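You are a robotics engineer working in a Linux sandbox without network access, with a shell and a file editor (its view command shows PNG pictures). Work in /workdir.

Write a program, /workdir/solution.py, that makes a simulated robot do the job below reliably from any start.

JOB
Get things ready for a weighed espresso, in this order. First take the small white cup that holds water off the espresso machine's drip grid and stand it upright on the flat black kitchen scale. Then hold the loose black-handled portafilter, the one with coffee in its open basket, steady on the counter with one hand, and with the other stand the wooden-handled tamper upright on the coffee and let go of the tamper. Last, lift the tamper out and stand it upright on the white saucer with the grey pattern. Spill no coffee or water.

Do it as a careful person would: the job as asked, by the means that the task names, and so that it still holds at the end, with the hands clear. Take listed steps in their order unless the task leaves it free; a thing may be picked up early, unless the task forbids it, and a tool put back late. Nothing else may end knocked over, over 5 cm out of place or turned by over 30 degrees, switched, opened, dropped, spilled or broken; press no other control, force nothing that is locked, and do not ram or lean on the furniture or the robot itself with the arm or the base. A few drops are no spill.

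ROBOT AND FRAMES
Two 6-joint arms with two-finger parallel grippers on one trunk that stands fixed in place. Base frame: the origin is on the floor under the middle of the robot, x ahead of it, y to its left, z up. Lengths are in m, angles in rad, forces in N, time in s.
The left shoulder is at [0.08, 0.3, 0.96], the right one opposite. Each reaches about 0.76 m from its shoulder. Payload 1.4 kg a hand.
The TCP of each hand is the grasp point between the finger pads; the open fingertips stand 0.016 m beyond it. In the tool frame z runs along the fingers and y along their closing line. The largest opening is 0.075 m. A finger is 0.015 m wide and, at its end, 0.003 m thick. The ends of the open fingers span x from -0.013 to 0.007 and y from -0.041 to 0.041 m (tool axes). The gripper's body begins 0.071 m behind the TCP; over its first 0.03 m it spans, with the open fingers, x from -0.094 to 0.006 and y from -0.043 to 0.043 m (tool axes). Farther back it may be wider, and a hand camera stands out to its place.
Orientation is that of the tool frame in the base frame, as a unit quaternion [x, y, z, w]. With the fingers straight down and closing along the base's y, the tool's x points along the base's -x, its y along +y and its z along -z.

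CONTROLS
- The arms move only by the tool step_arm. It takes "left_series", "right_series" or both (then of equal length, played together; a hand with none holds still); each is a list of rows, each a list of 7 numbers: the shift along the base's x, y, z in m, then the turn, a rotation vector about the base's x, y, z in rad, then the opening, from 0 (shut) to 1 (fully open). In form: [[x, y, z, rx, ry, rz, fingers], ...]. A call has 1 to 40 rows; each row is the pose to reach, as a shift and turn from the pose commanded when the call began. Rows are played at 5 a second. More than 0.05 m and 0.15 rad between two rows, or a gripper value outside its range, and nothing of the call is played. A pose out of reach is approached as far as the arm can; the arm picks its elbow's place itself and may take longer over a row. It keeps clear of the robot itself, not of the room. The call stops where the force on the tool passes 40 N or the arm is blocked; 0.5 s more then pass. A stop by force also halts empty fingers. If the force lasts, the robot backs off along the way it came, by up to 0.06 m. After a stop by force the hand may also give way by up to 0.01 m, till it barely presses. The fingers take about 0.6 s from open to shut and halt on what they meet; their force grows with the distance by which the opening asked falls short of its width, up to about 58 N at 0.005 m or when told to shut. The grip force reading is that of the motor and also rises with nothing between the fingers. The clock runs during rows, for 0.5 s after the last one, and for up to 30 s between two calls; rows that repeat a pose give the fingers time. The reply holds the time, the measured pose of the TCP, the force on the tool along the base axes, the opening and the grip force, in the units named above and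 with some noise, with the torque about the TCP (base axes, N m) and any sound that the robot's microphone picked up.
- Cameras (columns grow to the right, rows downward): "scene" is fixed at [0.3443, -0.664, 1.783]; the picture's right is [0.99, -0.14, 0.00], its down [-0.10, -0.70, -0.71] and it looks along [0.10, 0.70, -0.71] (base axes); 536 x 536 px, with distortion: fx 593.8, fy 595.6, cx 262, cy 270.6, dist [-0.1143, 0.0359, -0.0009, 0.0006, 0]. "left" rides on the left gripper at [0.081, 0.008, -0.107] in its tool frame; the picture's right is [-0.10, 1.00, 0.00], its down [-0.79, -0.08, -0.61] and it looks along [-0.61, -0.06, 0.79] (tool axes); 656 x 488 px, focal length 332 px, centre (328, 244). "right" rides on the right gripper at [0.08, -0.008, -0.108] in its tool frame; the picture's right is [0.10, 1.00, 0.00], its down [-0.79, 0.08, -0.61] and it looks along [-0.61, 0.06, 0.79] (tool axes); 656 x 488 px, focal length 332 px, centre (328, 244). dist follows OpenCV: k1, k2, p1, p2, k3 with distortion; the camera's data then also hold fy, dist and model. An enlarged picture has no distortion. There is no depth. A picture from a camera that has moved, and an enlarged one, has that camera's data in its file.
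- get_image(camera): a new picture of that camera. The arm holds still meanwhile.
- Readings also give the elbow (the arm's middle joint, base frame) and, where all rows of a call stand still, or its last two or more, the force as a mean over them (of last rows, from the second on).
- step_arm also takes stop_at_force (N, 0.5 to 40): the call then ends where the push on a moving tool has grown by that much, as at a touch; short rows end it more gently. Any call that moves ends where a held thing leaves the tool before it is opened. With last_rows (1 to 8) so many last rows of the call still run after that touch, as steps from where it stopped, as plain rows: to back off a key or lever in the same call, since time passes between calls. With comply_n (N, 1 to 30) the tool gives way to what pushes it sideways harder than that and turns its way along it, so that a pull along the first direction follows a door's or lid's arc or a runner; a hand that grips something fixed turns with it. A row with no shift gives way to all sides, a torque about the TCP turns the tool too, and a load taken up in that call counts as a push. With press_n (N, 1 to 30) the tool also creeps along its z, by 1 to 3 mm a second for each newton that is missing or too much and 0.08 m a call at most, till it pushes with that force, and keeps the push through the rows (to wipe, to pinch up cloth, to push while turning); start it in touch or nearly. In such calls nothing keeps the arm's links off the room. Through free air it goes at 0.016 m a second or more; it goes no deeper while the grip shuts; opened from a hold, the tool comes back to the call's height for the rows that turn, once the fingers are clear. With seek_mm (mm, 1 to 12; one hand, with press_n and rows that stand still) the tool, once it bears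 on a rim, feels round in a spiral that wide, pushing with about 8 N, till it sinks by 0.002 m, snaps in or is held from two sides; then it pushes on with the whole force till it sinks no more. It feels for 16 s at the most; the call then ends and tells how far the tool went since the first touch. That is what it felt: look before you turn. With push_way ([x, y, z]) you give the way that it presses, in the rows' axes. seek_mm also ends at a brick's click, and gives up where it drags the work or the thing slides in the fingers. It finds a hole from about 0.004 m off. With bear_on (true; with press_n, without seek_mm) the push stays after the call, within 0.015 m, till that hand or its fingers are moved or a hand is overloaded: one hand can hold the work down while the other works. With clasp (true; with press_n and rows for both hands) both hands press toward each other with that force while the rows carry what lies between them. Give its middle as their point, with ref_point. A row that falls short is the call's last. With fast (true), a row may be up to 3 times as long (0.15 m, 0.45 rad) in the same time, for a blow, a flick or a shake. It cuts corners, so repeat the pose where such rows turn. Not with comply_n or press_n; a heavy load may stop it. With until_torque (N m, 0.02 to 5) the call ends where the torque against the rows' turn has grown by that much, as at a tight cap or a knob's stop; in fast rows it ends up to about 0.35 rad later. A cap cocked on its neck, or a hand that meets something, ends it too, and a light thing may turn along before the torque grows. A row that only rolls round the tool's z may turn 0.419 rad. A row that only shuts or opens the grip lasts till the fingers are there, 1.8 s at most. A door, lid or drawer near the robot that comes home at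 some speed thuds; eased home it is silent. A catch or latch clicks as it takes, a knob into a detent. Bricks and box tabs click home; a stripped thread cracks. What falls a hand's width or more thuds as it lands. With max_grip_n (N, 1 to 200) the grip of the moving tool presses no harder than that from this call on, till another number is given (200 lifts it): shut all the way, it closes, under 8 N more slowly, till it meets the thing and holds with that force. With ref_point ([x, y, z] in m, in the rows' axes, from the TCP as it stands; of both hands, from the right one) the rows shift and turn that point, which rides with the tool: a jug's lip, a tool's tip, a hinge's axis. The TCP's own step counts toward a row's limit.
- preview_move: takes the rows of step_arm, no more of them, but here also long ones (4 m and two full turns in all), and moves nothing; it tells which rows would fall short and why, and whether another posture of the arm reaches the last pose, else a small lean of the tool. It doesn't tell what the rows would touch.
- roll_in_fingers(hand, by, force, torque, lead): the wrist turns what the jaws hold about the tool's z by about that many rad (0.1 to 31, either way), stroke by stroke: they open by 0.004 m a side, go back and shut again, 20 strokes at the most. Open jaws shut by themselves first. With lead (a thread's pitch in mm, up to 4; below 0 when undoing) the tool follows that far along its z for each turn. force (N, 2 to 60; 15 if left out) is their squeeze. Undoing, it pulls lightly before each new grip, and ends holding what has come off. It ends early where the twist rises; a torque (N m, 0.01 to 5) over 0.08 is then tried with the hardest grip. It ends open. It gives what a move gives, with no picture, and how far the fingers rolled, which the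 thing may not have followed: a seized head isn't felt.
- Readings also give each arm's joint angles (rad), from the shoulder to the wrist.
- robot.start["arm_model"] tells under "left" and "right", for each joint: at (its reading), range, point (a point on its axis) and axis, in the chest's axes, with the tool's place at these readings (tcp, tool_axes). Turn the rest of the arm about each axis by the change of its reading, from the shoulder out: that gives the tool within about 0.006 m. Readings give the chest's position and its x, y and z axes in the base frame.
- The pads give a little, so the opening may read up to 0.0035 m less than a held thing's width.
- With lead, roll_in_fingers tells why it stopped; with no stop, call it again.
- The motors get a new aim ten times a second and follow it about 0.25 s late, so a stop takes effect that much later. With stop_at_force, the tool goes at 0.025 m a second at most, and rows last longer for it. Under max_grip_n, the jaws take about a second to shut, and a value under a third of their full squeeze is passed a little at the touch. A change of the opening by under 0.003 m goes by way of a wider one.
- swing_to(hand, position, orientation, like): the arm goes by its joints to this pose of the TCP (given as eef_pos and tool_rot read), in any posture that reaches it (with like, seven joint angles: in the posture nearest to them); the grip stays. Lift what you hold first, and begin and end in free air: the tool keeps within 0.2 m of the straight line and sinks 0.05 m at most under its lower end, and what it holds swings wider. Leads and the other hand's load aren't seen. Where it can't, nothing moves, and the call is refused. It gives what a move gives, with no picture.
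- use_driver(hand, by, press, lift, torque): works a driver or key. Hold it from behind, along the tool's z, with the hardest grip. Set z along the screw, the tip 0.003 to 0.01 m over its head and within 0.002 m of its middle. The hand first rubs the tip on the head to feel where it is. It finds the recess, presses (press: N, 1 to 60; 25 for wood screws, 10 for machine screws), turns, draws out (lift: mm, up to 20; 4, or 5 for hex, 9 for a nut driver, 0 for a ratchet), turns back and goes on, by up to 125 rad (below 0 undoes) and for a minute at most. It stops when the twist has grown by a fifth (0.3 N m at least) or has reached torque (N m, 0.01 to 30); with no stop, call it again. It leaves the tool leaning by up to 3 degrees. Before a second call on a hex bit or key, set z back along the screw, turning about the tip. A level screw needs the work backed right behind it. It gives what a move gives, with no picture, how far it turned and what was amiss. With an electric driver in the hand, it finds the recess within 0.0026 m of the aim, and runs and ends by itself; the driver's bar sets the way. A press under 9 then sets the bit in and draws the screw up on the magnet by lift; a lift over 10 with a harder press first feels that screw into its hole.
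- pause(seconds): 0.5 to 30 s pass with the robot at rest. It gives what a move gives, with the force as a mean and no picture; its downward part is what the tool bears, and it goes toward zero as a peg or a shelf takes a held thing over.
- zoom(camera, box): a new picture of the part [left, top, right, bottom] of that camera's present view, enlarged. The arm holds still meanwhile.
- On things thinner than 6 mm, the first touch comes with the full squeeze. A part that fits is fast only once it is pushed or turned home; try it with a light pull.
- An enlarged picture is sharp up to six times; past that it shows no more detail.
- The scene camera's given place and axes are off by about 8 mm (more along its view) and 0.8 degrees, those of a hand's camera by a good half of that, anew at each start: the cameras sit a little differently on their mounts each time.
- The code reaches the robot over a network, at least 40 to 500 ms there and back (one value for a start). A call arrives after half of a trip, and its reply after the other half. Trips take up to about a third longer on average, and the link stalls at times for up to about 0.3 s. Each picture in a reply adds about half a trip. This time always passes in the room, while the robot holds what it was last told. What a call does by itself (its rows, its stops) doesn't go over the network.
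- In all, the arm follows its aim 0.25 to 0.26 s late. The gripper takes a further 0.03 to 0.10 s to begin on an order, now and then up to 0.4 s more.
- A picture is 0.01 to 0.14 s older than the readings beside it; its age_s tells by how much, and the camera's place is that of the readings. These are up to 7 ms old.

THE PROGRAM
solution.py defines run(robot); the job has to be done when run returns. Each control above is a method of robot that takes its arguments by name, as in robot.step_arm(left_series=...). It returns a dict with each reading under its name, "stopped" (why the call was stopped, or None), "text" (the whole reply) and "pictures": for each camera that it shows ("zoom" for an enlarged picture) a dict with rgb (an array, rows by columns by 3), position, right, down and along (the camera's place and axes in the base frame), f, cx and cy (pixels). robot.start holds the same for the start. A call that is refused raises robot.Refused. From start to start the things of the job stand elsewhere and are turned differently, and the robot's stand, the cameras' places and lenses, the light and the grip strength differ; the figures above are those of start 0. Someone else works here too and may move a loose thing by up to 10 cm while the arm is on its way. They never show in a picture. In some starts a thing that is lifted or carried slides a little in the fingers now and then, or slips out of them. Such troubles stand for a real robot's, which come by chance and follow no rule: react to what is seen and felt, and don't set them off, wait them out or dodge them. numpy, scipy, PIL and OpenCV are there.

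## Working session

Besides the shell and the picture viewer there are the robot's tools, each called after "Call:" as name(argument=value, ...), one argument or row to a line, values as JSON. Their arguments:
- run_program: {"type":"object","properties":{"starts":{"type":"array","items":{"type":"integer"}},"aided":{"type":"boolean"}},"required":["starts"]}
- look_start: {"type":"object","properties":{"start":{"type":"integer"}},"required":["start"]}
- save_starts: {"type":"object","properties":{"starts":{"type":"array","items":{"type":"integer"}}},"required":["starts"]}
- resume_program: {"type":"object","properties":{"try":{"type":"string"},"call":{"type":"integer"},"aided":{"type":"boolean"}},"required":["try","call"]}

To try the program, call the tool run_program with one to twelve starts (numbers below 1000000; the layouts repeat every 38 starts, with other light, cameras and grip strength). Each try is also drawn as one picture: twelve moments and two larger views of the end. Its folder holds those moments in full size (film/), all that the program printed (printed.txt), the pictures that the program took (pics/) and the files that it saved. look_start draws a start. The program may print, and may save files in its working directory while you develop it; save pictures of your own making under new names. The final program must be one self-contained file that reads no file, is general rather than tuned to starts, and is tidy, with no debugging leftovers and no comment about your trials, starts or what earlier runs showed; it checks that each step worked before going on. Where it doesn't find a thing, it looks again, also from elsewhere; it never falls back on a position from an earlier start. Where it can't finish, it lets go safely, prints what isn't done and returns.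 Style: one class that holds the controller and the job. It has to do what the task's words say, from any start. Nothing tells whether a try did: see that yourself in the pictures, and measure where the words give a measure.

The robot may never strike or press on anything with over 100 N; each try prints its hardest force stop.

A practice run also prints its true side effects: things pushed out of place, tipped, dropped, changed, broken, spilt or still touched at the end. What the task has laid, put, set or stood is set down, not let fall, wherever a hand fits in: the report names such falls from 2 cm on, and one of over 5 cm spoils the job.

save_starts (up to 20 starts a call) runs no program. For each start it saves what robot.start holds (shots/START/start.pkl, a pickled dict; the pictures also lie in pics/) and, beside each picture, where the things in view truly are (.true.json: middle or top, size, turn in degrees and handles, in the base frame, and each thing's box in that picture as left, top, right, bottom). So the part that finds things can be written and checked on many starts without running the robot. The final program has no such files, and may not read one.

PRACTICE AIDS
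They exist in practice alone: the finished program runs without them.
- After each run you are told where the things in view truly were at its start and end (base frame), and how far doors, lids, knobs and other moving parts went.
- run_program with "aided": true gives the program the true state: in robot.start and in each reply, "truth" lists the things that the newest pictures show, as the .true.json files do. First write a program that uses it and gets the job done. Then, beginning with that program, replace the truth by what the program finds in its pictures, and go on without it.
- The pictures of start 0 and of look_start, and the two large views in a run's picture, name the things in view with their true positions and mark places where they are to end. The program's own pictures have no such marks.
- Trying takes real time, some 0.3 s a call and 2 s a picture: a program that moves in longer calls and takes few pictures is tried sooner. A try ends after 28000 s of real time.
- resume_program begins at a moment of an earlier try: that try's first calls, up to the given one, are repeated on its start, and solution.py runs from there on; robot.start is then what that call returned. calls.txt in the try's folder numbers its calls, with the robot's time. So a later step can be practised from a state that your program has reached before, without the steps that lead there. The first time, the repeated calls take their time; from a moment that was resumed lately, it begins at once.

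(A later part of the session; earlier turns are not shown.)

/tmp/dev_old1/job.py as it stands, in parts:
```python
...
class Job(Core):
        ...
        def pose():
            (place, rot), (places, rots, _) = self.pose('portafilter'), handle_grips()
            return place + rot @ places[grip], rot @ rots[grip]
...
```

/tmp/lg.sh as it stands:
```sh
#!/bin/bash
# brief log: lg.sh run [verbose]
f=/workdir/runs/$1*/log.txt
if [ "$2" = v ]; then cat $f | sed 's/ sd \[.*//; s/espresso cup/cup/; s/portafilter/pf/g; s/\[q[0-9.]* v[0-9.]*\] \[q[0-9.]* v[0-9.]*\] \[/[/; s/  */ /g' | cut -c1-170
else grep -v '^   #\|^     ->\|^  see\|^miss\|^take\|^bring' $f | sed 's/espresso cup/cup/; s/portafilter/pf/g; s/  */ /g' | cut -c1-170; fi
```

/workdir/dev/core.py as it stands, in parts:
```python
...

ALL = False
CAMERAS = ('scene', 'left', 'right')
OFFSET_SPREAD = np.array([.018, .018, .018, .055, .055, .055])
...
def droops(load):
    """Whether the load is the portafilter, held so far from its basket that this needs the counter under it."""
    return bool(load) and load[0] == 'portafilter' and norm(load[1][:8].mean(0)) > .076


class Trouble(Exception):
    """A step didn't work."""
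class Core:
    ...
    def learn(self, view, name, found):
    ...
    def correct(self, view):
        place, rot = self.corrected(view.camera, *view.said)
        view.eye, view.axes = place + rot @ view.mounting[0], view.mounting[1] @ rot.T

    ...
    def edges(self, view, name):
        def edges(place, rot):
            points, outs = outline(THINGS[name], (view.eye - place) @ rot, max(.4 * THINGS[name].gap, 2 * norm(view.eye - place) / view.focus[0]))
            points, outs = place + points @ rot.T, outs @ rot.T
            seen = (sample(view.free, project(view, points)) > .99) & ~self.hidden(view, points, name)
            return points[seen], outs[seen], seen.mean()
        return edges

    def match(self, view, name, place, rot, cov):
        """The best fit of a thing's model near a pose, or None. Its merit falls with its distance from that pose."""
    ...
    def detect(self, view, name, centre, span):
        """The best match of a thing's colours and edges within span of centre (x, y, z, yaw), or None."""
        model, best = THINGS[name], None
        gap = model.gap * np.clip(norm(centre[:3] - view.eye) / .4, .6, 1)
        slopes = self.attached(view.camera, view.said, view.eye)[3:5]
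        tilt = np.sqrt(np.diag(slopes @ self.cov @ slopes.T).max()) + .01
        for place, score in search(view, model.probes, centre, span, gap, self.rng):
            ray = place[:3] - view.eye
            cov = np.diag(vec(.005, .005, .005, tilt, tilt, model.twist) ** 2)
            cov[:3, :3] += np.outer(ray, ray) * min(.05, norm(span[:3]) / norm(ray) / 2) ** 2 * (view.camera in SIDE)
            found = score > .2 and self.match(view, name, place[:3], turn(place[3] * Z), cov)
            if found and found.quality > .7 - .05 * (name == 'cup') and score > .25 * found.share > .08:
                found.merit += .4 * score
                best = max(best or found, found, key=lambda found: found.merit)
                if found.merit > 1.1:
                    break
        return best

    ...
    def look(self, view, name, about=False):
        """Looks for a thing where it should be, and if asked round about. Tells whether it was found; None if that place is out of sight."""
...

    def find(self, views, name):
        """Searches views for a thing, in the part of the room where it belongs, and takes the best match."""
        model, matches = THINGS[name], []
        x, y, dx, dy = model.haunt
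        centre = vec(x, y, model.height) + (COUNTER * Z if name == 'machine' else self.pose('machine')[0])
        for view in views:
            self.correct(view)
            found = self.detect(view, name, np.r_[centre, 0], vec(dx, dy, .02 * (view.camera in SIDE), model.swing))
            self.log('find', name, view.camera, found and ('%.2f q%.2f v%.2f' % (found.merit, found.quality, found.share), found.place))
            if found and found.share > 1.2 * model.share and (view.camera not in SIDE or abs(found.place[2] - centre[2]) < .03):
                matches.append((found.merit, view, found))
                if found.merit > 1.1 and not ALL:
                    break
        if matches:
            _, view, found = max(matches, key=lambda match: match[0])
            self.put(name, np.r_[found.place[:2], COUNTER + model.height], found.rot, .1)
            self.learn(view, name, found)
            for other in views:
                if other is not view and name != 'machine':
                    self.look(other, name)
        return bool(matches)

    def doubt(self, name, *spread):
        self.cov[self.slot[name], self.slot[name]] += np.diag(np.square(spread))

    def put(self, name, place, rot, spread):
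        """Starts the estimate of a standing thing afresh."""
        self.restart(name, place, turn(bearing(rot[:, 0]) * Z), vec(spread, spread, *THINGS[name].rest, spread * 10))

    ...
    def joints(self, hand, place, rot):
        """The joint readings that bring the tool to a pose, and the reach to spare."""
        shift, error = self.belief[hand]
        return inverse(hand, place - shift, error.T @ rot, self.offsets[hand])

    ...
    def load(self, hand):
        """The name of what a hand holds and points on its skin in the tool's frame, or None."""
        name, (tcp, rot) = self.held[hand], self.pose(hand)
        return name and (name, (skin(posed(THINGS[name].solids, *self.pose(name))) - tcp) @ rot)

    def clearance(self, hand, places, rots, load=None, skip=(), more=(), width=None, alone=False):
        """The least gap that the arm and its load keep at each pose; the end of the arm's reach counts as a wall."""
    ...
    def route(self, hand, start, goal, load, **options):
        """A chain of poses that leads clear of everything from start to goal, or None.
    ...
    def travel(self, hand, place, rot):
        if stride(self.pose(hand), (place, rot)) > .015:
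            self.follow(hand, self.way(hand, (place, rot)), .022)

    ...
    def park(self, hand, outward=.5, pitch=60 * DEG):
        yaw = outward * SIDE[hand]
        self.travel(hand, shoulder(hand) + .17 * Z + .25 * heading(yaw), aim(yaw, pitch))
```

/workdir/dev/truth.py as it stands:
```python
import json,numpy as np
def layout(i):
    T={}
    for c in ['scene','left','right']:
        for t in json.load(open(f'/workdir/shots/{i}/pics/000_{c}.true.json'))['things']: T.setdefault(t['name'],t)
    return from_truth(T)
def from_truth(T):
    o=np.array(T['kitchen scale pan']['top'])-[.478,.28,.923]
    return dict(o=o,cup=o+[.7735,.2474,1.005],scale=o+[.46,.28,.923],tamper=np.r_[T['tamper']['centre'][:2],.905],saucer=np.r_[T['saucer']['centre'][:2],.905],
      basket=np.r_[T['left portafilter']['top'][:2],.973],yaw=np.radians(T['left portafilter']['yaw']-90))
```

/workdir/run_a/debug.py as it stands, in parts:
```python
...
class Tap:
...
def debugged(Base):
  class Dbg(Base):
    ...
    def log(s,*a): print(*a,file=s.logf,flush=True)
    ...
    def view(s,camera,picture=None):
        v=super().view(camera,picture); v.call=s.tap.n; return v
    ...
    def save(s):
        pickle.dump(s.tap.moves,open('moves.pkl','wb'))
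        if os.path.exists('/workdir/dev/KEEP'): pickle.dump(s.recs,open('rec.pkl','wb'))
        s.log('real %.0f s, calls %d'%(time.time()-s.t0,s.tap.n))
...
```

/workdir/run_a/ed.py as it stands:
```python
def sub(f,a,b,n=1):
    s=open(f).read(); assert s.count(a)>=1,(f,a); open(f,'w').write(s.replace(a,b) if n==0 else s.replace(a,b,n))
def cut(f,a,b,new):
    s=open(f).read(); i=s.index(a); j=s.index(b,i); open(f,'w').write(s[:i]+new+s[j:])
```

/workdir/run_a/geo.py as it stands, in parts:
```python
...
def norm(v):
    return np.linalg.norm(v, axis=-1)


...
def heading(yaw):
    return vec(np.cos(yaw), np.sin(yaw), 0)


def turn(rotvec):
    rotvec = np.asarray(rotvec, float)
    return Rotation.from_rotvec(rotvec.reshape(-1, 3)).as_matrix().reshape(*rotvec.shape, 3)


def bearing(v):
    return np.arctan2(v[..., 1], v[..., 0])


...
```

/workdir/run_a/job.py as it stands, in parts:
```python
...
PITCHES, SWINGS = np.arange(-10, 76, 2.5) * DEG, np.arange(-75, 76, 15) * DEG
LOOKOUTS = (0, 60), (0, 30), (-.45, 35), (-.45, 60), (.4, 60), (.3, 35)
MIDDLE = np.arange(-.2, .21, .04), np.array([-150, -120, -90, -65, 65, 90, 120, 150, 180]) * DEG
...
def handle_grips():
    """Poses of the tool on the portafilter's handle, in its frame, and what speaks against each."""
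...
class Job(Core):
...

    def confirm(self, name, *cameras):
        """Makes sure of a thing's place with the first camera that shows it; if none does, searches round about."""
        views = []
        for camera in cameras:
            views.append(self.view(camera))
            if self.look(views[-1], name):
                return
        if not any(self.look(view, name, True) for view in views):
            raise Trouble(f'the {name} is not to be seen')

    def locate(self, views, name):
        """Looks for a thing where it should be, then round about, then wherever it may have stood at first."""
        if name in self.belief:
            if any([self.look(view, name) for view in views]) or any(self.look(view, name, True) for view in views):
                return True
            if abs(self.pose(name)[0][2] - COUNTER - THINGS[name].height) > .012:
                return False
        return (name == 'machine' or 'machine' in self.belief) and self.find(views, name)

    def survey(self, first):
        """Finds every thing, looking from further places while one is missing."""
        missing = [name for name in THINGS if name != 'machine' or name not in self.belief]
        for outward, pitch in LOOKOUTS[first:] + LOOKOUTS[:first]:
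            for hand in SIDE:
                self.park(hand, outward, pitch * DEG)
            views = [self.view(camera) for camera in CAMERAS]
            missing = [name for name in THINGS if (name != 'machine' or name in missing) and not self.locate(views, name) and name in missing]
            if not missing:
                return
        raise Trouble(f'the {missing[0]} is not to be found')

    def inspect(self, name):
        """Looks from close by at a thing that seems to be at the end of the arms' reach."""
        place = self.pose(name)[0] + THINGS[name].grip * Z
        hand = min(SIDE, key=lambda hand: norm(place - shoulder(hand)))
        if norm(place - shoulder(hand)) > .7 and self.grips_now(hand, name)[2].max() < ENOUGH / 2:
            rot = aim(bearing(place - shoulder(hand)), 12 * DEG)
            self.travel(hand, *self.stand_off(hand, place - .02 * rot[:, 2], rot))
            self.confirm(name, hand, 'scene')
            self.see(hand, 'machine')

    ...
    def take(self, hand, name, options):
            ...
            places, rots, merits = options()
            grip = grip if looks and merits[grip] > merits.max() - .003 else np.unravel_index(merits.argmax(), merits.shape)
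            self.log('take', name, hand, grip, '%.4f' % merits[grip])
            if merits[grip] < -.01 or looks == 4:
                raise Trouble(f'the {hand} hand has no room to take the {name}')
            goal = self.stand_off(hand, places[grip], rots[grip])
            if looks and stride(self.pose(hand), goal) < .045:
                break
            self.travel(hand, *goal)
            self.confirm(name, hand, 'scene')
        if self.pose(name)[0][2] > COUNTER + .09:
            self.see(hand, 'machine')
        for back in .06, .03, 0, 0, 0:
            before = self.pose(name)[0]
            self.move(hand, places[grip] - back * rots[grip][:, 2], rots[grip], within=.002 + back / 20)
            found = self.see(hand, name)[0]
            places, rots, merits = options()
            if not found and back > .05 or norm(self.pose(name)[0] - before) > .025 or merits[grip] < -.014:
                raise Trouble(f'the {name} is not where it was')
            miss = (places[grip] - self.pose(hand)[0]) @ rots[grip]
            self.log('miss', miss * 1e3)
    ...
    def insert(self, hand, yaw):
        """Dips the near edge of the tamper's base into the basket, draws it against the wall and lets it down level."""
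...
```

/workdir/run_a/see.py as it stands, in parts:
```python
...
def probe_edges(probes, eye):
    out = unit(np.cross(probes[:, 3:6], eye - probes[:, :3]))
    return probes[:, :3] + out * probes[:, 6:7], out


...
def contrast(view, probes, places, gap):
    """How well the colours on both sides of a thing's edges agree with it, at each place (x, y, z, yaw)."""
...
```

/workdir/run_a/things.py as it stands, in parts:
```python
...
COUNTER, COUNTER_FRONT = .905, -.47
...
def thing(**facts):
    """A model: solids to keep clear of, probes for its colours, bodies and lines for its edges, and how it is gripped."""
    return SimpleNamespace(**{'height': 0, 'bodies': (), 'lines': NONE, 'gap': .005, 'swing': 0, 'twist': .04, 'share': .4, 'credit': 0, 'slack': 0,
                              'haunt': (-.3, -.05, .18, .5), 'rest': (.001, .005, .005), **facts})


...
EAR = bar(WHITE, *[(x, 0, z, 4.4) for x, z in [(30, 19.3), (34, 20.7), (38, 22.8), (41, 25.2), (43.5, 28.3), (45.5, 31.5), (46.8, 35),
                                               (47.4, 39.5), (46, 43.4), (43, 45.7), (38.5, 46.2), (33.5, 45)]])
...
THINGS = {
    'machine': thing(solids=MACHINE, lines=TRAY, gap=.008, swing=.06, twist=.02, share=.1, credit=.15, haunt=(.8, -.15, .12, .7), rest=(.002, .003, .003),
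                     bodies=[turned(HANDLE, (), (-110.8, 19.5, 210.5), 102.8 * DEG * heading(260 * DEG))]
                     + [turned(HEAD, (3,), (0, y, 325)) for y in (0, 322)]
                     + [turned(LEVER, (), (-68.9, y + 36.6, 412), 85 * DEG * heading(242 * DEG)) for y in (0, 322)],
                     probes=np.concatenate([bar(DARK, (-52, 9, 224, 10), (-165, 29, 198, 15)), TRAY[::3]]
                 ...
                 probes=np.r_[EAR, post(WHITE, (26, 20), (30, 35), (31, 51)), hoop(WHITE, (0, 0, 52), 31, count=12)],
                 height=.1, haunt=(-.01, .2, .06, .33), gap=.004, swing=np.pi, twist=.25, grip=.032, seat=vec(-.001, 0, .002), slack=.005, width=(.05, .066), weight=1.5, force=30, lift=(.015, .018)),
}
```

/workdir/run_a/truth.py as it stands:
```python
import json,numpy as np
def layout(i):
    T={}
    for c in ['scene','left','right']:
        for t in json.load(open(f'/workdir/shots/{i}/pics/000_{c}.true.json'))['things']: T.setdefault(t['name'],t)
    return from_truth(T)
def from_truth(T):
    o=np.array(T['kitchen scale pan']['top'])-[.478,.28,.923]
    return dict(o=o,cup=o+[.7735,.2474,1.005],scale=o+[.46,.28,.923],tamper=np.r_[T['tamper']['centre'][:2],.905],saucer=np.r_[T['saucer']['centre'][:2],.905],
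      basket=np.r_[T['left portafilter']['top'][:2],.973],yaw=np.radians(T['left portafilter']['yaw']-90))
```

```bash
cd /workdir/runs; cat > /tmp/cupc.py <<'EOF'
import sys,pickle,glob,json,re; sys.path.insert(0,'/workdir/dev')
from debug import *
from job import *
from truth import layout
from PIL import Image
def pic(d,stem):
    p=json.load(open(f'{d}/pics/{stem}.json')); p['rgb']=np.array(Image.open(f'{d}/pics/{stem}.png').convert('RGB')); return p
for d in sys.argv[1:]:
    n=int(d.split('start')[1]); W=layout(n%38); L=open(d+'/log.txt').read(); print('==',n,n%38,end=' ')
    L=L[L.index('plan cup'):]; L=L[:L.index('** taken')] if '** taken' in L else L
    calls=[(int(a),c) for a,c in re.findall(r'see \d+ \(#(\d+)\) (left|right) cup',L)]; calls=sorted(set(calls))[:3]
    ck={}
    with open(d+'/ck.pkl','rb') as f:
        while True:
            k,st,T,pan=pickle.load(f); ck[k]=st
            if k>calls[-1][0]: break
    for k,c in calls:
        b=Job.__new__(Job); b.__dict__.update(ck[k-1]); b.log=lambda *a:None
        v=b.view(c,pic(d,'%03d_%s'%(k+1,c))); p,r=b.pose('cup'); t=time.time()
        f=b.detect(v,'cup',np.r_[p,0],vec(.03,.03,.015,np.pi))
        print(c[0],'d%.2f'%norm(v.eye-p),'bel',int(bearing(r[:,0])/DEG),'>',int(bearing(ck[k+1]['belief']['cup'][1][:,0])/DEG) if k+1 in ck else '', 'm%.2f q%.2f y%d'%(f.merit,f.quality,bearing(f.rot[:,0])/DEG) if f else '-',end=' | ')
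    print()
EOF
ls 029_start147/pics | head -12; grep -m3 'left cup' 029_start147/log.txt | cut -c1-60; grep -m6 . 029_start147/calls.txt | cut -c1-80
```

```text
000_left.json
000_left.png
000_right.json
000_right.png
000_scene.json
000_scene.png
004_scene.json
004_scene.png
005_left.json
005_left.png
006_right.json
006_right.png
  see 11 (#4) left cup [q0.75 v1.00] [q0.75 v1.00] [q0.66 v1
  see 12 (#4) left cup [q0.68 v1.00] [q0.68 v1.00] [q0.71 v1
  see 13 (#4) left cup [q0.75 v1.00] [q0.56 v1.00] [q0.73 v1
1 4.7 s step_arm
2 8.4 s step_arm
3 8.5 s get_image
4 8.7 s get_image
5 8.9 s get_image
6 24.6 s step_arm
```

```bash
cd /workdir/runs; export OMP_NUM_THREADS=1; python /tmp/cupc.py 028_* > /tmp/a.txt 2>&1 & python /tmp/cupc.py 029_start{147,150,143,126,133,132,130,118} > /tmp/b.txt 2>&1; wait; cat /tmp/a.txt /tmp/b.txt | sed 's/0\././g'
```

```text
== 76 0 Traceback (most recent call last):
  File "/tmp/cupc.py", line 19, in <module>
    v=b.view(c,pic(d,'%03d_%s'%(k+1,c))); p,r=b.pose('cup'); t=time.time()
               ~~~^^^^^^^^^^^^^^^^^^^^^
  File "/tmp/cupc.py", line 7, in pic
    p=json.load(open(f'{d}/pics/{stem}.json')); p['rgb']=np.array(Image.open(f'{d}/pics/{stem}.png').convert('RGB')); return p
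                ~~~~^^^^^^^^^^^^^^^^^^^^^^^^^
FileNotFoundError: [Errno 2] No such file or directory: '028_start76/pics/009_left.json'
== 147 33 Traceback (most recent call last):
  File "/tmp/cupc.py", line 19, in <module>
    v=b.view(c,pic(d,'%03d_%s'%(k+1,c))); p,r=b.pose('cup'); t=time.time()
               ~~~^^^^^^^^^^^^^^^^^^^^^
  File "/tmp/cupc.py", line 7, in pic
    p=json.load(open(f'{d}/pics/{stem}.json')); p['rgb']=np.array(Image.open(f'{d}/pics/{stem}.png').convert('RGB')); return p
                ~~~~^^^^^^^^^^^^^^^^^^^^^^^^^
FileNotFoundError: [Errno 2] No such file or directory: '029_start147/pics/012_left.json'
```

```bash
cd /workdir/runs; ls 028_start76/pics | grep png | head -12 | tr '\n' ' '; grep 'see.*left cup' 028_start76/log.txt | cut -c1-30 | head -6 | tr '\n' ' '; head -14 028_start76/calls.txt | tr '\n' ';'
```

```text
000_left.png 000_right.png 000_scene.png 004_scene.png 005_left.png 006_right.png 011_left.png 012_left.png 015_left.png 017_left.png 020_left.png 025_left.png   see 10 (#4) left cup [q0.73    see 11 (#4) left cup [q0.57    see 12 (#4) left cup [q0.79    see 18 (#8) left cup [q0.85    see 21 (#11) left cup [q0.82   see 22 (#13) left cup [q0.85 1 3.7 s step_arm;2 7.6 s step_arm;3 7.7 s get_image;4 7.9 s get_image;5 8.0 s get_image;6 30.7 s step_arm;7 35.9 s step_arm;8 36.0 s get_image;9 37.1 s get_image;10 42.2 s step_arm;11 42.3 s get_image;12 45.2 s step_arm;13 45.4 s get_image;14 48.3 s step_arm;
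```

```bash
cd /workdir/runs; python - <<'EOF'
s=open('/tmp/cupc.py').read()
s=s.replace("    for k,c in calls:","    G=[int(l.split()[0]) for l in open(d+'/calls.txt') if 'get_image' in l]; S=sorted(os.path.basename(f)[:-4] for f in glob.glob(d+'/pics/*.png'))[3:]; S=dict(zip(G,S))\n    for k,c in calls:")
s=s.replace("'%03d_%s'%(k+1,c)","S[k]")
open('/tmp/cupc.py','w').write(s)
EOF
export OMP_NUM_THREADS=1; python /tmp/cupc.py 028_* > /tmp/a.txt 2>&1 & python /tmp/cupc.py 029_start{147,150,143,126,133,132,130,118} > /tmp/b.txt 2>&1; wait; cat /tmp/a.txt /tmp/b.txt | sed 's/0\././g'
```

```text
== 76 0 l d.22 bel -99 > -98 m1.13 q.85 y-96 | l d.18 bel -98 > -98 m1.07 q.83 y-97 | l d.15 bel -98 > -98 m.92 q.85 y-48 | 
== 77 1 r d.22 bel -88 > -90 m1.03 q.79 y-96 | r d.18 bel -90 > -90 - | r d.16 bel -90 > -90 m.88 q.84 y-45 | 
== 81 5 l d.23 bel -96 > -98 m1.12 q.83 y-99 | l d.19 bel -98 > -97 m1.07 q.82 y-96 | l d.15 bel -97 > -97 m1.05 q.83 y-15 | 
== 83 7 l d.21 bel -100 > -98 m1.14 q.87 y-96 | l d.17 bel -98 > -98 m1.03 q.81 y-96 | l d.14 bel -98 > -98 m.90 q.78 y31 | 
== 93 17 r d.21 bel -101 > -97 m.99 q.73 y-96 | r d.17 bel -97 > -97 m.81 q.73 y-71 | r d.14 bel -97 > -97 m.86 q.77 y4 | 
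== 96 20 l d.23 bel -53 > -54 m.86 q.75 y-55 | l d.18 bel -54 > -54 m1.07 q.82 y-96 | l d.15 bel -54 > -54 m1.03 q.85 y-98 | 
== 147 33 l d.20 bel -97 > -97 m1.08 q.83 y-97 | l d.16 bel -97 > -97 m.96 q.83 y21 | l d.13 bel -97 > -97 - | 
== 150 36 r d.23 bel -75 > -76 - | r d.23 bel -76 > -76 m1.20 q.93 y-95 | r d.19 bel -76 > -77 m1.12 q.87 y-95 | 
== 143 29 r d.22 bel -86 > -90 m.88 q.66 y-56 | r d.18 bel -90 > -90 - | r d.15 bel -90 > -90 - | 
== 126 12 r d.20 bel -77 > -94 m1.00 q.76 y-53 | r d.18 bel -94 > -95 m1.03 q.88 y-48 | r d.15 bel -95 > -95 m.93 q.85 y-18 | 
== 133 19 l d.22 bel -97 > -95 m1.05 q.87 y-93 | l d.18 bel -95 > -96 m1.01 q.75 y-96 | l d.15 bel -96 > -97 m1.04 q.85 y-97 | 
== 132 18 l d.22 bel -100 > -99 m1.10 q.90 y-76 | l d.18 bel -99 > -99 m1.08 q.82 y-97 | l d.15 bel -99 > -99 - | 
== 130 16 l d.22 bel -98 > -98 m1.14 q.89 y-95 | l d.18 bel -98 > -97 m1.05 q.84 y-96 | l d.15 bel -97 > -97 m.92 q.81 y-51 | 
== 118 4 l d.22 bel -97 > -98 m.91 q.75 y-57 | l d.18 bel -98 > -97 m1.08 q.83 y-97 | l d.15 bel -97 > -97 m1.03 q.82 y-98 | 
```

```bash
cd /workdir/runs; python - <<'EOF'
s=open('/tmp/cupc.py').read()
s=s[:s.index("        f=b.detect")]+'''        b.look(v,'cup'); p,r=b.pose('cup'); yaws=np.arange(-180,180,15)*DEG
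        con=contrast(v,EAR,vec(*p,yaws),.004)
        mod=thing(lines=EAR,bodies=THINGS['cup'].bodies,gap=.004)
        Q=[]
        for y in yaws:
            pts,outs=probe_edges(EAR,(v.eye-p)@turn(y*Z)); R=turn(y*Z)
            f=fit(v,b.edges(v,'cup'),p,R,vec(.002,.002,.002,.01,.01,.1)); Q.append(f.quality)
        Q=np.array(Q); m=Q+.3*con
        print(c[0],'c%d(%.2f) q%d m%d'%(yaws[con.argmax()]/DEG,con.max(),yaws[Q.argmax()]/DEG,yaws[m.argmax()]/DEG),end=' | ')
    print()
'''
open('/tmp/cupe.py','w').write(s)
EOF
export OMP_NUM_THREADS=1; python /tmp/cupe.py 028_* > /tmp/a.txt 2>&1 & python /tmp/cupe.py 029_start{147,150,143,126,133,132,130,118} > /tmp/b.txt 2>&1; wait; cat /tmp/a.txt /tmp/b.txt | sed 's/0\././g'
```

```text
== 76 0 l c-105(.98) q-45 m-105 | l c-90(.92) q-29 m-90 | l c-180(.31) q45 m-105 | 
== 77 1 r c-90(.95) q0 m-90 | r c75(.24) q-14 m-29 | r c75(.24) q-75 m75 | 
== 81 5 l c-119(1.00) q-45 m-105 | l c-105(1.00) q-90 m-90 | l c-14(.54) q-45 m-14 | 
== 83 7 l c-119(1.00) q-45 m-105 | l c-105(.79) q-45 m-105 | l c-45(.27) q-45 m-45 | 
== 93 17 r c-119(.99) q-29 m-90 | r c-105(.52) q-29 m0 | r c0(.38) q-45 m0 | 
== 96 20 l c-105(.62) q29 m-90 | l c-105(.95) q-90 m-90 | l c-90(.64) q-45 m-90 | 
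== 147 33 l c-105(1.00) q-29 m-105 | l c-59(.57) q-45 m-59 | l c29(.31) q165 m29 | 
== 150 36 r c-119(.98) q-59 m-90 | r c-105(.82) q-29 m-90 | r c-90(.93) q-29 m-90 | 
== 143 29 r c-105(.98) q0 m-105 | r c75(.29) q59 m75 | r c-150(.28) q-165 m-150 | 
== 126 12 r c-105(.96) q-90 m-105 | r c-105(.90) q-29 m-105 | r c-59(.37) q-14 m-14 | 
== 133 19 l c-90(.75) q-59 m-90 | l c-90(.91) q-90 m-90 | l c-90(.64) q-105 m-90 | 
== 132 18 l c-105(.98) q-59 m-105 | l c-105(.95) q-105 m-105 | l c-105(.39) q-45 m-105 | 
== 130 16 l c-105(.99) q-29 m-105 | l c-90(.72) q-29 m-90 | l c-45(.29) q-29 m-45 | 
== 118 4 l c-135(.94) q-45 m-135 | l c-105(.99) q-45 m-105 | l c-90(.68) q-45 m-90 | 
```

```bash
cd /workdir/dev; python - <<'EOF'
from ed import *
s=open('core.py').read()
a=s.index("    def find(self, views, name):"); b=s.index("    def doubt(self, name")
s=s[:a]+'''    def find(self, views, name, matches):
        """Searches views for a thing in the part of the room where it belongs, adding to matches till enough of them agree."""
        model, agreeing = THINGS[name], []
        x, y, dx, dy = model.haunt
        centre = vec(x, y, model.height) + (COUNTER * Z if name == 'machine' else self.pose('machine')[0])
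        for view in views:
            self.correct(view)
            found = self.detect(view, name, np.r_[centre, 0], vec(dx, dy, .02 * (view.camera in SIDE), model.swing))
            self.log('find', name, view.camera, found and ('%.2f q%.2f v%.2f' % (found.merit, found.quality, found.share), found.place))
            if found and found.share > 1.2 * model.share and (view.camera not in SIDE or abs(found.place[2] - centre[2]) < .03):
                found.view = view
                matches.append(found)
                groups = [[other for other in matches if norm(other.place - match.place) < .045] for match in matches]
                agreeing = max(groups, key=lambda group: sum(match.merit for match in group))
                if sum(match.merit for match in agreeing) > 1.1 * model.witnesses:
                    break
        if len(agreeing) < model.witnesses:
            return False
        found = max(agreeing, key=lambda match: match.merit)
        self.put(name, np.r_[found.place[:2], COUNTER + model.height], found.rot, .1)
        self.learn(found.view, name, found)
        for view in views:
            if view is not found.view and name != 'machine':
                self.look(view, name)
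        return True

'''+s[b:]
s=s.replace("ALL = False\n","")
s=s.replace("found.quality > .7 - .05 * (name == 'cup') and","found.quality > .75 - .05 * model.witnesses and")
open('core.py','w').write(s)
sub('things.py',"'credit': 0, 'slack': 0,","'credit': 0, 'slack': 0, 'witnesses': 1,")
sub('things.py',"haunt=(-.01, .2, .06, .33),","haunt=(-.015, .2, .05, .26), witnesses=2,")
s=open('job.py').read()
a=s.index("    def confirm(self"); b=s.index("    def inspect(self")
s=s[:a]+'''    def confirm(self, name, *cameras):
        """Makes sure of a thing's place with the first camera that shows it; if none does, searches round about. Gives the first view."""
        views = []
        for camera in cameras:
            views.append(self.view(camera))
            if self.look(views[-1], name):
                return views[0]
        if not any(self.look(view, name, True) for view in views):
            raise Trouble(f'the {name} is not to be seen')
        return views[0]

    def spot_ear(self, view):
        """Turns the estimate of the cup to where a close view shows its ear."""
        (place, rot), yaws = self.pose('cup'), np.arange(0, 360, 10) * DEG
        scores = contrast(view, EAR, vec(*place, yaws), THINGS['cup'].gap)
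        if scores.max() > .6:
            self.belief['cup'] = place, turn((bearing(np.exp(15 * scores) @ heading(yaws)) - bearing(rot[:, 0])) * Z) @ rot
            self.doubt('cup', 0, 0, 0, 0, 0, .25)

    def locate(self, views, name, matches):
        """Looks for a thing where it should be, then round about, then wherever it may have stood at first."""
        home = name not in self.belief or abs(self.pose(name)[0][2] - COUNTER - THINGS[name].height) < .012
        if name in self.belief and not (home and THINGS[name].witnesses > 1):
            if any([self.look(view, name) for view in views]) or any(self.look(view, name, True) for view in views):
                return True
        return home and (name == 'machine' or 'machine' in self.belief) and self.find(views, name, matches)

    def survey(self, first):
        """Finds every thing, looking from further places while one is missing."""
        missing = {name: [] for name in THINGS if name != 'machine' or name not in self.belief}
        for outward, pitch in LOOKOUTS[first:] + LOOKOUTS[:first]:
            for hand in SIDE:
                self.park(hand, outward, pitch * DEG)
            views = [self.view(camera) for camera in CAMERAS]
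            for name in THINGS:
                if name in missing and self.locate(views, name, missing[name]):
                    del missing[name]
                elif name not in missing and name != 'machine':
                    any([self.look(view, name) for view in views]) or self.locate(views, name, [])
            if not missing:
                return
        raise Trouble(f'the {min(missing)} is not to be found')

'''+s[b:]
s=s.replace('''            self.travel(hand, *goal)
            self.confirm(name, hand, 'scene')
''','''            self.travel(hand, *goal)
            view = self.confirm(name, hand, 'scene')
            if name == 'cup':
                self.spot_ear(view)
''')
s=s.replace('''                elif name not in missing and name != 'machine':
                    any([self.look(view, name) for view in views]) or self.locate(views, name, [])
''','')
s=s.replace('''            for name in THINGS:
                if name in missing and self.locate(views, name, missing[name]):
                    del missing[name]
''','''            missing = {name: matches for name, matches in missing.items() if not self.locate(views, name, matches)}
''')
s=s.replace("LOOKOUTS = (0, 60), (0, 30), (-.45, 35),","LOOKOUTS = (0, 60), (0, 30), (-.45, 30),")
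open('job.py','w').write(s)
EOF
cat > /tmp/sv2.py <<'EOF'
import sys,pickle,glob; sys.path.insert(0,'/workdir/dev')
from debug import *
from job import *
from truth import layout
for d in sys.argv[1:]:
    n=int(d.split('start')[1]); R=pickle.load(open(d+'/look.pkl','rb')); W=layout(n%38)
    b=Job.__new__(Job); b.__dict__.update(R[0][0]); b.log=lambda *a:None; M=[]; t=time.time()
    for k,(st,pics) in enumerate(R):
        b.read=st['read']
        if k:
            for h in SIDE: b.doubt(h,.002,.002,.003,.006,.006,.006)
        ok=b.locate([b.view(c,pics[c]) for c in CAMERAS],'cup',M)
        if ok: break
    print(n,k,ok,len(M),ok and np.round((b.pose('cup')[0]-W['cup'])*1e3),ok and int(bearing(b.pose('cup')[1][:,0])/DEG),'%.0fs'%(time.time()-t))
EOF
cd ../runs; export OMP_NUM_THREADS=1; python /tmp/sv2.py 030_start{81,143,96,120,126,133} > /tmp/a.txt 2>&1 & python /tmp/sv2.py 030_start{153,169,188,161,163,165} > /tmp/b.txt 2>&1; wait; cat /tmp/a.txt /tmp/b.txt; /tmp/br.sh 029_start133 029_start132
```

```text
81 0 True 2 [-0.  4.  0.] 10 5s
143 1 True 4 [2. 2. 0.] -98 9s
96 1 True 3 [-3. -5.  0.] 6 9s
120 0 True 2 [2. 2. 0.] -98 5s
126 1 True 3 [ -9. -10.   0.] 172 8s
133 0 True 2 [0. 6. 0.] 109 5s
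153 1 True 3 [ 4.  4. -0.] -50 9s
169 1 True 2 [-15.   6.   0.] -106 8s
188 0 True 3 [-3. -1.  0.] -101 5s
161 2 True 4 [-2. -5.  0.] -99 14s
163 1 True 4 [-1. -1.  0.] -99 9s
165 0 True 3 [-0. -2.  0.] -101 7s
== 029_start133
plan cup left [.389 .55 .905 ] .017 pitch 10 | taken cup [.776 .337 1.032] y-83 t0 pf [.574 .11 .938] y84 t2 tamper [.354 .12 .948] y-127 t0 | lifted cup [.76 .337 1.048] y-83 t1 | stood cup [.401 .538 .932] y-62 t0 | plan cup left None .018 pitch 37 | taken cup [.401 .538 .932] y-63 t0 | lifted cup [.386 .539 .949] y-63 t0 | stood cup [.49 .377 .95] y1 t0 | turn () left 129 [.52 .12 .973] -65 shift .009 hold .009 1 | turn () left 129 [.485 .12 .973] -65 shift .009 hold .020 2 | taken  | MOVED pf [-.002 -.000 -.008 .005 -.092 -.000] | lifted pf [.569 .111 .942] y84 t6 | TROUBLE the left arm was stopped in row 13 (left hand): the held thing left the tool; the commanded pose is now the measured one | stood pf [.553 .057 .938] y61 t2 | turn () left 153 [.485 .08 .973] -65 shift .012 hold .012 1 | turn () left 131 [.485 .12 .973] -65 shift .019 hold .020 2 | taken  | MOVED pf [ .004 -.009 -.024 .093 -.037 .122] | lifted pf [.551 .057 .952] y62 t17 | TROUBLE the left arm finds no clear way | MOVED pf [ .005 -.002 -.015 .009 .197 -.121] | MOVED pf [ .012 -.007 -.030 -.019 .035 -.048] | MOVED pf [ .000 -.002 -.011 .054 -.017 .021] | MOVED pf [ .05 -.005 .006 -.006 -.068 .060] | stood pf [.592 .046 .938] y65 t2 | turn () left 129 [.52 .04 .962] -65 shift .009 hold .011 1 | turn () left 151 [.52 .08 .962] -90 shift .007 hold .012 2 | turn () left 129 [.52 .12 .962] -90 shift .009 hold .012 3 | taken pf [.591 .046 .938] y65 t2 | lifted pf [.588 .047 .94] y65 t4 | stood pf [.513 .037 .938] y-1 t2 | plan tamper left None .018 pitch 50 | taken pf [.504 .04 .938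] y2 t2 | taken tamper [.355 .121 .948] y-127 t0 | lifted tamper [.354 .12 .982] y-127 t0 | in tamper [.501 .11 1.009] y-152 t1 | REL [-.170 -.956 -5.569] [ 1.149 -.534 -7.981] | stood tamper [.502 .112 1.008] y-149 t2 | REL [ .307 1.768 -5.327] [ 1.568 .583 -7.972] | plan tamper left None .024 pitch 52 | taken pf [.504 .04 .938] y3 t2 tamper [.501 .111 1.008] y-147 t2 | lifted tamper [.502 .111 1.045] y-147 t1 | stood tamper [.502 .111 1.046] y-147 t1 | stood tamper [.405 -.048 .953] y-140 t0 | back ((.015) 'left' (153)) [-.015 .015 . ] | taken pf [.504 .04 .938] y2 t2 | MOVED pf [ .000 .004 -.011 -.086 -.022 -.031] | lifted pf [.501 .039 .947] y-1 t12 | TROUBLE the left arm finds no clear way | MOVED pf [ .004 .003 -.010 -.106 .041 -.035] | MOVED pf [ .006 .000 -.008 -.064 .033 -.039] | stood pf [.512 .032 .938] y3 t2 tamper [.404 -.048 .953] y-138 t0 | MOVED cup [ .001 .001 -.001 -.011 .024 .883] | back ((.015) 'left' (153)) [-.015 .015 . ] | taken pf [.513 .032 .938] y3 t2 | lifted pf [.51 .033 .945] y1 t8 | MOVED pf [ .007 .015 -.023 .013 .198 .001] | MOVED pf [ .015 .005 -.021 .051 .025 . ] | MOVED pf [ .036 -.008 .014 -.105 .052 -.267] | stood pf [.596 .077 .938] y57 t2 | back ((.006) 'left' (129)) [. . .] | MOVED pf [-.002 -.015 .022 -.011 -.003 -.026] | taken  | lifted pf [.592 .078 .941] y57 t5 | MOVED pf [-.006 .000 .007 .037 .015 .051] | stood pf [.572 .1 .938] y82 t2 | real 2042 s calls 299 | 
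== 029_start132
plan cup left [.389 .45 .905 ] .018 pitch 7 | taken cup [.773 .236 1.032] y-93 t0 pf [.579 -.035 .938] y98 t2 tamper [.386 .138 .948] y74 t0 | lifted cup [.758 .24 1.049] y-93 t0 | stood cup [.394 .438 .932] y-79 t0 | plan cup left None .019 pitch 37 | taken cup [.393 .437 .932] y-79 t0 | lifted cup [.379 .445 .949] y-79 t1 | stood cup [.493 .271 .95] y-47 t0 | turn () right 175 [ .52 -.04 .972] -65 shift .005 hold .013 1 | turn () right 151 [ .485 -.04 .972] -65 shift .007 hold .013 2 | taken pf [.579 -.036 .938] y97 t2 | lifted pf [.578 -.036 .943] y97 t2 | stood pf [.509 -.107 .938] y23 t2 | plan tamper left None .014 pitch 45 | taken  | taken  | lifted tamper [.384 .135 .982] y74 t0 | in tamper [.479 -.042 1.016] y47 t1 | REL [ 1.058 -1.247 -8.153] [ .449 .147 -7.967] | stood tamper [.48 -.04 1.008] y50 t2 | REL [ .439 -.716 -7.514 ] [-.255 1.558 -7.969] | plan tamper left None .024 pitch 40 | taken tamper [.48 -.042 1.008] y50 t2 | lifted tamper [.478 -.041 1.042] y50 t2 | stood  | stood tamper [.419 -.191 .953] y65 t0 | back ((.008) 'right' (153)) [-.015 .015 . ] | taken  | MOVED pf [ .001 .002 -.009 -.073 -.041 -.015 ] | lifted pf [.511 -.109 .944] y21 t8 | TROUBLE the right arm finds no clear way | MOVED pf [ .004 .001 -.012 -.066 -.049 -.045] | MOVED pf [ .003 .008 -.015 -.141 -.076 -.060] | MOVED pf [ .003 -.015 .009 .151 .069 -.017] | stood pf [.511 -.119 .938] y19 t2 | back ((.002) 'right' (153)) [-.015 -.015 . ] | taken pf [.51 -.119 .938] y18 t2 | MOVED pf [ .001 .002 -.008 -.091 -.037 -.034] | lifted pf [.511 -.119 .944] y17 t8 | TROUBLE the right arm finds no clear way | MOVED pf [ .003 .005 -.013 -.081 -.037 -.024] | MOVED pf [ .002 .002 -.007 -.055 -.034 -.034] | stood pf [.512 -.125 .938] y18 t2 | back ((.007) 'right' (160)) [. . .] | taken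 pf [.514 -.125 .938] y18 t2 | lifted pf [.511 -.127 .941] y17 t3 | stood pf [.506 -.11 .938] y25 t2 | back ((.006) 'right' (151)) [-.015 -.015 . ] | taken pf [.507 -.11 .938] y25 t2 | lifted pf [.511 -.109 .947] y22 t11 | stood pf [.562 -.06 .938] y97 t2 | real 1624 s calls 249 | 
```

```bash
cd /workdir/runs; /tmp/lg.sh 029_start132 v | awk '/^back/{c++} c==1' | cut -c1-150 | head -75; cd ../dev; python -c "
from job import *
p,r,f=handle_grips()
for i in (129,131,151,153,160,175): print(i,p[i].round(3),'z',r[i][:,2].round(2),'y',r[i][:,1].round(2),'x',r[i][:,0].round(2))"
```

```text
back (np.float64(0.00865544533835704), 'right', np.int64(153)) [-0.015 0.015 0. ]
 #148 t402.8 l n18 d [-56.2 291.4 61.1] p [0.3373, 0.1325, 1.0787] F [1.1, -2.2, 1.1] w 0.0747 0.0 
 #149 t407.3 l n18 d [-58.2 282.4 63.6] p [0.2764, 0.4173, 1.1424] F [-1.6, -1.6, -2.4] w 0.0747 0.2 
take pf right (np.int64(0),) 0.0096
 #150 t413.5 r n26 d [ 200. 342. -116.8] p [0.4761, -0.0789, 1.012] F [-5.1, -4.6, -2.1] w 0.0747 0.3 
 see 93 (#151) right pf [q0.88 v0.91] d [-0.7 -0.5 4.5] r [ 1.5 -0.2 0.7]
 -> [ 0.4825 -0.0389 0.9712] err [ 1.5 4.1 -1.8] tilt [ 0.5 -2.4] cam b [-1.2 4.2 -5.7] w [ 2.2 0.3 -0.1]
take pf right (np.int64(0),) 0.0095
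 #152 t416.8 r n5 d [ 10.2 -11.9 -10.4] p [0.4866, -0.0892, 0.9951] F [5.4, 4.1, 1.8] w 0.0747 0.0 
 see 94 (#153) right pf [q0.90 v0.90] d [ 1. -2. -0.2] r [ 0.6 0.2 -0.1]
 -> [ 0.4824 -0.0391 0.9712] err [ 1.4 3.9 -1.8] tilt [ 0.5 -2.5] cam b [-1.9 5.6 -5.2] w [ 1.9 0. -0.1]
miss [-2.5106 0.5828 57.7477]
 #154 t420.3 r n6 d [ 13. -11.7 -21.7] p [0.4991, -0.1011, 0.9747] F [8.4, 7.2, 3.0] w 0.0747 0.0 
 see 95 (#155) right pf [q0.99 v0.88] d [-0.1 0.1 -1.3] r [ 0.2 0.2 -0.1]
 -> [ 0.4824 -0.039 0.9712] err [ 1.4 4. -1.8] tilt [ 0.4 -2.4] cam b [-1.5 5.3 -3.7] w [ 2. -0.1 0.1]
miss [ 1.4681 -0.4636 32.2569]
 #156 t424.6 r n7 d [ 13.4 -10.1 -35.7] p [0.5121, -0.1103, 0.9495] F [-0.7, 0.6, 1.8] w 0.0747 0.0 
 see 96 (#157) right pf [q1.08 v0.75] d [-0.4 0.3 -1.7] r [-0.1 0.2 -0.1]
 -> [ 0.4823 -0.039 0.9712] err [ 1.3 4. -1.8] tilt [ 0.4 -2.3] cam b [-1.1 4.9 -2.2] w [ 2.1 -0.1 0.1]
miss [ 1.1513 -1.2999 3.4071]
 #158 t428.2 r n2 d [0. 0. 0.] p [0.5117, -0.1105, 0.947] F [-2.6, -1.0, -0.5] w 0.0218 58.7 {'max_grip_n': 200} 
** taken cup [0.493, 0.271, 0.95] y-47 t0 pf [0.509, -0.107, 0.938] y23 t2 tamper [0.419, -0.191, 0.953] y65 t0
 #159 t430.9 r n9 d [10.7 1.4 37.1] p [0.5093, -0.1129, 0.9553] F [-4.1, -2.3, -7.3] w 0.0217 58.7 
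 #160 t432.4 r n3 d [2.3 5. 8.4] p [0.513, -0.1095, 0.9557] F [5.3, 4.0, -2.7] w 0.0217 58.8 
 see 97 (#161) right pf [q0.94 v0.55] d [ 1.6 2.7 -9.1] r [-4.2 -2.3 -0.9]
 MOVED pf [ 0.0016 0.0027 -0.0091 -0.0732 -0.041 -0.015 ]
 -> [ 0.4854 -0.0352 0.9708] err [ 0.4 6.8 -0.2] tilt [ 1. -6.9] cam b [-1.1 4.9 -2.3] w [ 2.1 -0.1 0.1]
** lifted cup [0.493, 0.271, 0.95] y-47 t0 pf [0.511, -0.109, 0.944] y21 t8 tamper [0.419, -0.191, 0.953] y65 t0
TROUBLE the right arm finds no clear way
 #162 t435.5 r n3 d [-2.9 -3.8 7.6] p [0.5102, -0.1113, 0.9597] F [0.3, 1.1, -7.5] w 0.0217 59.0 
 see 98 (#163) right pf [q0.67 v0.51] d [ 5.2 2.5 -10.5] r [-1.6 0.6 0. ]
 see 99 (#163) right pf [q0.85 v0.48] d [ 4.9 1.4 -12.2] r [-3.8 -2.8 -2.6]
 MOVED pf [ 0.0049 0.0014 -0.0122 -0.0662 -0.0494 -0.0455]
 -> [ 0.4872 -0.0374 0.9691] err [3.2 1.6 0.1] tilt [ 1.3 -6.9] cam b [-1. 5. -1.4] w [ 2.1 -0.2 0.2]
 #164 t439.7 r n6 d [-3.2 1.1 2.7] p [0.5071, -0.1118, 0.9666] F [-1.7, 0.5, -7.2] w 0.0217 59.0 
 see 100 (#165) right pf [q0.65 v0.45] d [ 2.6 9.6 -10.6] r [-1.7 -1.7 -0.6]
 see 101 (#165) right pf [q0.79 v0.45] d [ 3.1 8.3 -15.2] r [-8.1 -4.4 -3.5]
 MOVED pf [ 0.0031 0.0083 -0.0152 -0.1416 -0.0762 -0.0606]
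 -> [ 0.4855 -0.0313 0.9677] err [1.5 7.7 1.7] tilt [ 1.8 -11.1] cam b [-0.8 5.1 -0.5] w [ 2.2 -0.4 0.3]
 #166 t444.4 r n10 d [ -9.6 -2.6 -33.1] p [0.508, -0.113, 0.962] F [2.6, 0.6, 0.3] w 0.0217 58.7 
** down 0.0045 of 0.0080 cup [0.493, 0.271, 0.95] y-47 t0 pf [0.507, -0.11, 0.95] y19 t15 tamper [0.419, -0.191, 0.953] y65 t0
 #167 t446.9 r n2 d [0. 0. 0.] p [0.508, -0.1133, 0.9619] F [0.5, 1.1, -1.1] w 0.075 0.1 {'max_grip_n': 200} 
 #168 t449.8 r n10 d [-22.8 12.3 53.7] p [0.4877, -0.0986, 1.0102] F [0.6, -0.8, -1.3] w 0.075 0.0 
 see 102 (#169) right pf [q0.99 v0.83] d [ 3. -15.1 9.9] r [ 8.7 4. -1. ]
 MOVED pf [ 0.003 -0.0151 0.0099 0.1512 0.0694 -0.0173]
 -> [ 0.489 -0.0479 0.9699] err [ 1. 4.1 -3.1] tilt [ 1.2 -3.5] cam b [-1.3 5.5 -3.3] w [ 2.1 -0.1 0.2]
** stood cup [0.493, 0.271, 0.95] y-47 t0 pf [0.511, -0.119, 0.938] y19 t2 tamper [0.419, -0.191, 0.953] y65 t0
 #170 t454.8 l n12 d [ 31.6 -122.5 -4.3] p [0.3073, 0.2964, 1.137] F [-2.1, 0.0, -3.1] w 0.0747 0.0 
 #171 t459.3 r n18 d [-180.8 -208. 117.8] p [0.3084, -0.307, 1.1328] F [0.7, 1.0, -1.6] w 0.075 0.0 
 see 103 (#172) scene machine [q0.80 v1.00] d [ 3. 4.9 -4.1] r [-0.2 0.9 1. ]
 -> [0.778 0.0691 0.905 ] err [-5. -0.9 -0. ] tilt [-0. 0.1] cam b [-9.3 -5.3 3.8] w [ 0.3 -0. 0.5]
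 see 104 (#172) scene scale [q0.88 v1.00] d [ 3.9 5.1 -7.5] r [-0.1 0.1 0. ]
 -> [0.463 0.2848 0.9046] err [ 3. 4.8 -0.4] tilt [-0. 0.] cam b [-9.5 -6. 4.4] w [ 0.3 -0. 0.5]
 see 105 (#172) scene pf [q0.84 v0.84] d [ 5.1 10.2 -17.7] r [ 0.2 1.2 -1.6]
 -> [ 0.4893 -0.0466 0.9688] err [ 1.3 5.4 -4.2] tilt [ 0.9 -3.1] cam b [-9.5 -6.8 6.2] w [ 0.3 -0. 0.5]
 see 106 (#172) scene cup [q0.78 v1.00] d [ 4. -3.1 5.5] r [-1.7 0.9 -4.1]
 -> [0.4861 0.2836 0.9213] err [ 0.3 4.9 -1.7] tilt [ 0.5 -0.8] cam b [-9.6 -7.1 5.9] w [ 0.3 -0.1 0.6]
 see 107 (#173) left scale [q1.00 v0.68] d [ 1.8 -0.5 -9.7] r [ 0.8 -0.2 -0.1]
 -> [0.4633 0.2847 0.9045] err [ 3.3 4.7 -0.5] tilt [-0. 0.] cam b [ 1.5 3.8 -0.9] w [-2. -0.1 2.5]
 see 108 (#173) left pf [q0.81 v0.61] d [-2.3 3.3 3.3] r [2.5 2.1 1.7]
 -> [ 0.4887 -0.0462 0.9698] err [ 0.7 5.8 -3.2] tilt [ 0.5 -2.1] cam b [ 1.2 4.1 -2. ] w [-2.1 -0.3 2.4]
 see 109 (#173) left cup [q0.68 v0.92] d [ 3.6 0.3 -1.4] r [0.6 2.8 0.5]
 see 110 (#173) left cup [q0.77 v1.00] d [ 4.2 0.3 -1.8] r [0.7 2.6 0.4]
 -> [0.4876 0.2837 0.9213] err [ 1.7 5. -1.7] tilt [-0.1 0. ] cam b [-0.8 4. -2.9] w [-2.1 -0.6 2.4]
 see 111 (#174) right saucer [q1.00 v0.86] d [ 0.5 -2.9 -5.2] r [ 0. -0.3 0.4]
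 -> [ 0.4233 -0.1902 0.9053] err [1.3 3.8 0.3] tilt [-0. 0.] cam b [1.2 8. 1.8] w [ 2.2 -1.6 1. ]
 see 112 (#174) right tamper [q0.95 v0.47] d [2.5 2.2 0.6] r [-0.7 0.3 -4. ]
 -> [ 0.4175 -0.1856 0.9106] err [-0.7 4.7 0.6] tilt [0.8 1.1] cam b [0.7 7.5 1.7] w [ 2.2 -1.6 1. ]
 see 113 (#174) right pf [q0.88 v0.94] d [ 4.3 3.7 -3.4] r [0.7 3.4 1. ]
 -> [ 0.4886 -0.0451 0.9705] err [ 0.6 6.9 -2.5] tilt [-0.1 -1.5] cam b [-0.3 7. 1.8] w [ 2.1 -1.9 1.2]
129 [ 0.072  0.    -0.031] z [ 0.6  0.  -0.8] y [0. 1. 0.] x [-0.8  0.  -0.6]
131 [ 0.072  0.    -0.03 ] z [ 0.46  0.   -0.89] y [0. 1. 0.] x [-0.89  0.   -0.46]
151 [ 0.072 -0.    -0.031] z [ 0.61  0.22 -0.76] y [0.08 0.94 0.33] x [-0.79  0.26 -0.56]
153 [ 0.072 -0.    -0.031] z [ 0.47  0.26 -0.84] y [0.08 0.94 0.33] x [-0.88  0.22 -0.42]
160 [ 0.077 -0.001 -0.03 ] z [-0.04  0.34 -0.94] y [-0.08 -0.94 -0.33] x [ 1.   -0.06 -0.06]
175 [ 0.072 -0.001 -0.031] z [ 0.5   0.49 -0.71] y [0.14 0.77 0.63] x [-0.86  0.41 -0.31]
```

```bash
cd /workdir/runs; cat > /tmp/ck.py <<'EOF'
import sys,pickle; sys.path.insert(0,'/workdir/dev')
from debug import *
from job import *
def load(run,call):
    with open(f'/workdir/runs/{run}/ck.pkl','rb') as f:
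        while True:
            n,d,T,pan=pickle.load(f)
            if n>=call: break
    b=Job.__new__(Job); b.__dict__.update(d); b.log=print; b.T=T
    return b
EOF
grep -n 'TROUBLE' -B8 029_start133/log.txt 029_start132/log.txt | grep 'TROUBLE\|see' | cut -c1-75; cat > /tmp/t1.py <<'EOF'
from ck import *
for run,call,hand in (('029_start132',161,'right'),):
    b=load(run,call); place,rot=b.trail[0]; place=place+(-.015,.015,0)
    (tcp, axes), (middle, frame) = b.pose(hand), b.pose('portafilter')
    change = turn((bearing(rot[:, 0]) - bearing(b.origin[1][:, 0])) * Z) @ b.origin[1] @ frame.T
    g=place + .011 * Z + change @ (tcp - middle), change @ axes
    ch=turn((bearing(rot[:, 0]) - bearing(frame[:, 0])) * Z); g2=np.r_[place[:2],middle[2]]+ch@(tcp-middle),ch@axes
    L=b.load(hand); print(droops(L),norm(L[1][:8].mean(0)))
    for p in (b.pose(hand),g,g2): print(p[0],b.clearance(hand,p[0][None],p[1][None],L),b.clearance(hand,p[0][None],p[1][None]),b.joints(hand,*p)[1])
    for gg in g,g2: print([bool(b.route(hand,b.pose(hand),gg,L)) for _ in range(4)])
EOF
cd /tmp; python t1.py
```

```text
029_start133/log.txt-180-  see 68 (#70) left portafilter [q0.98 v0.54] [q1.
029_start133/log.txt:185:TROUBLE the left arm was stopped in row 13 (left h
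029_start133/log.txt-245-  see 89 (#92) left portafilter [q0.36 v0.49] [q0.
029_start133/log.txt-246-  see 90 (#92) left portafilter [q0.72 v0.65] [q0.
029_start133/log.txt:250:TROUBLE the left arm finds no clear way
029_start133/log.txt-523-  see 160 (#227) left portafilter [q0.92 v0.41] [q
029_start133/log.txt:527:TROUBLE the left arm finds no clear way
029_start132/log.txt-344-  see 97 (#161) right portafilter [q0.94 v0.55] [q
029_start132/log.txt:348:TROUBLE the right arm finds no clear way
029_start132/log.txt-413-  see 118 (#187) right portafilter [q1.04 v0.56] [
029_start132/log.txt:417:TROUBLE the right arm finds no clear way
True 0.08301819929074866
[ 0.5119 -0.1046  0.9534] [0.0074] [-0.0109] 0.06037974661380896
[ 0.5671 -0.0173  0.9602] [-0.0645] [-0.0645] -0.06452018560090098
[ 0.5687 -0.0167  0.9534] [-0.003] [-0.003] -0.003000074244284624
[False, False, False, False]
[True, True, True, True]
```

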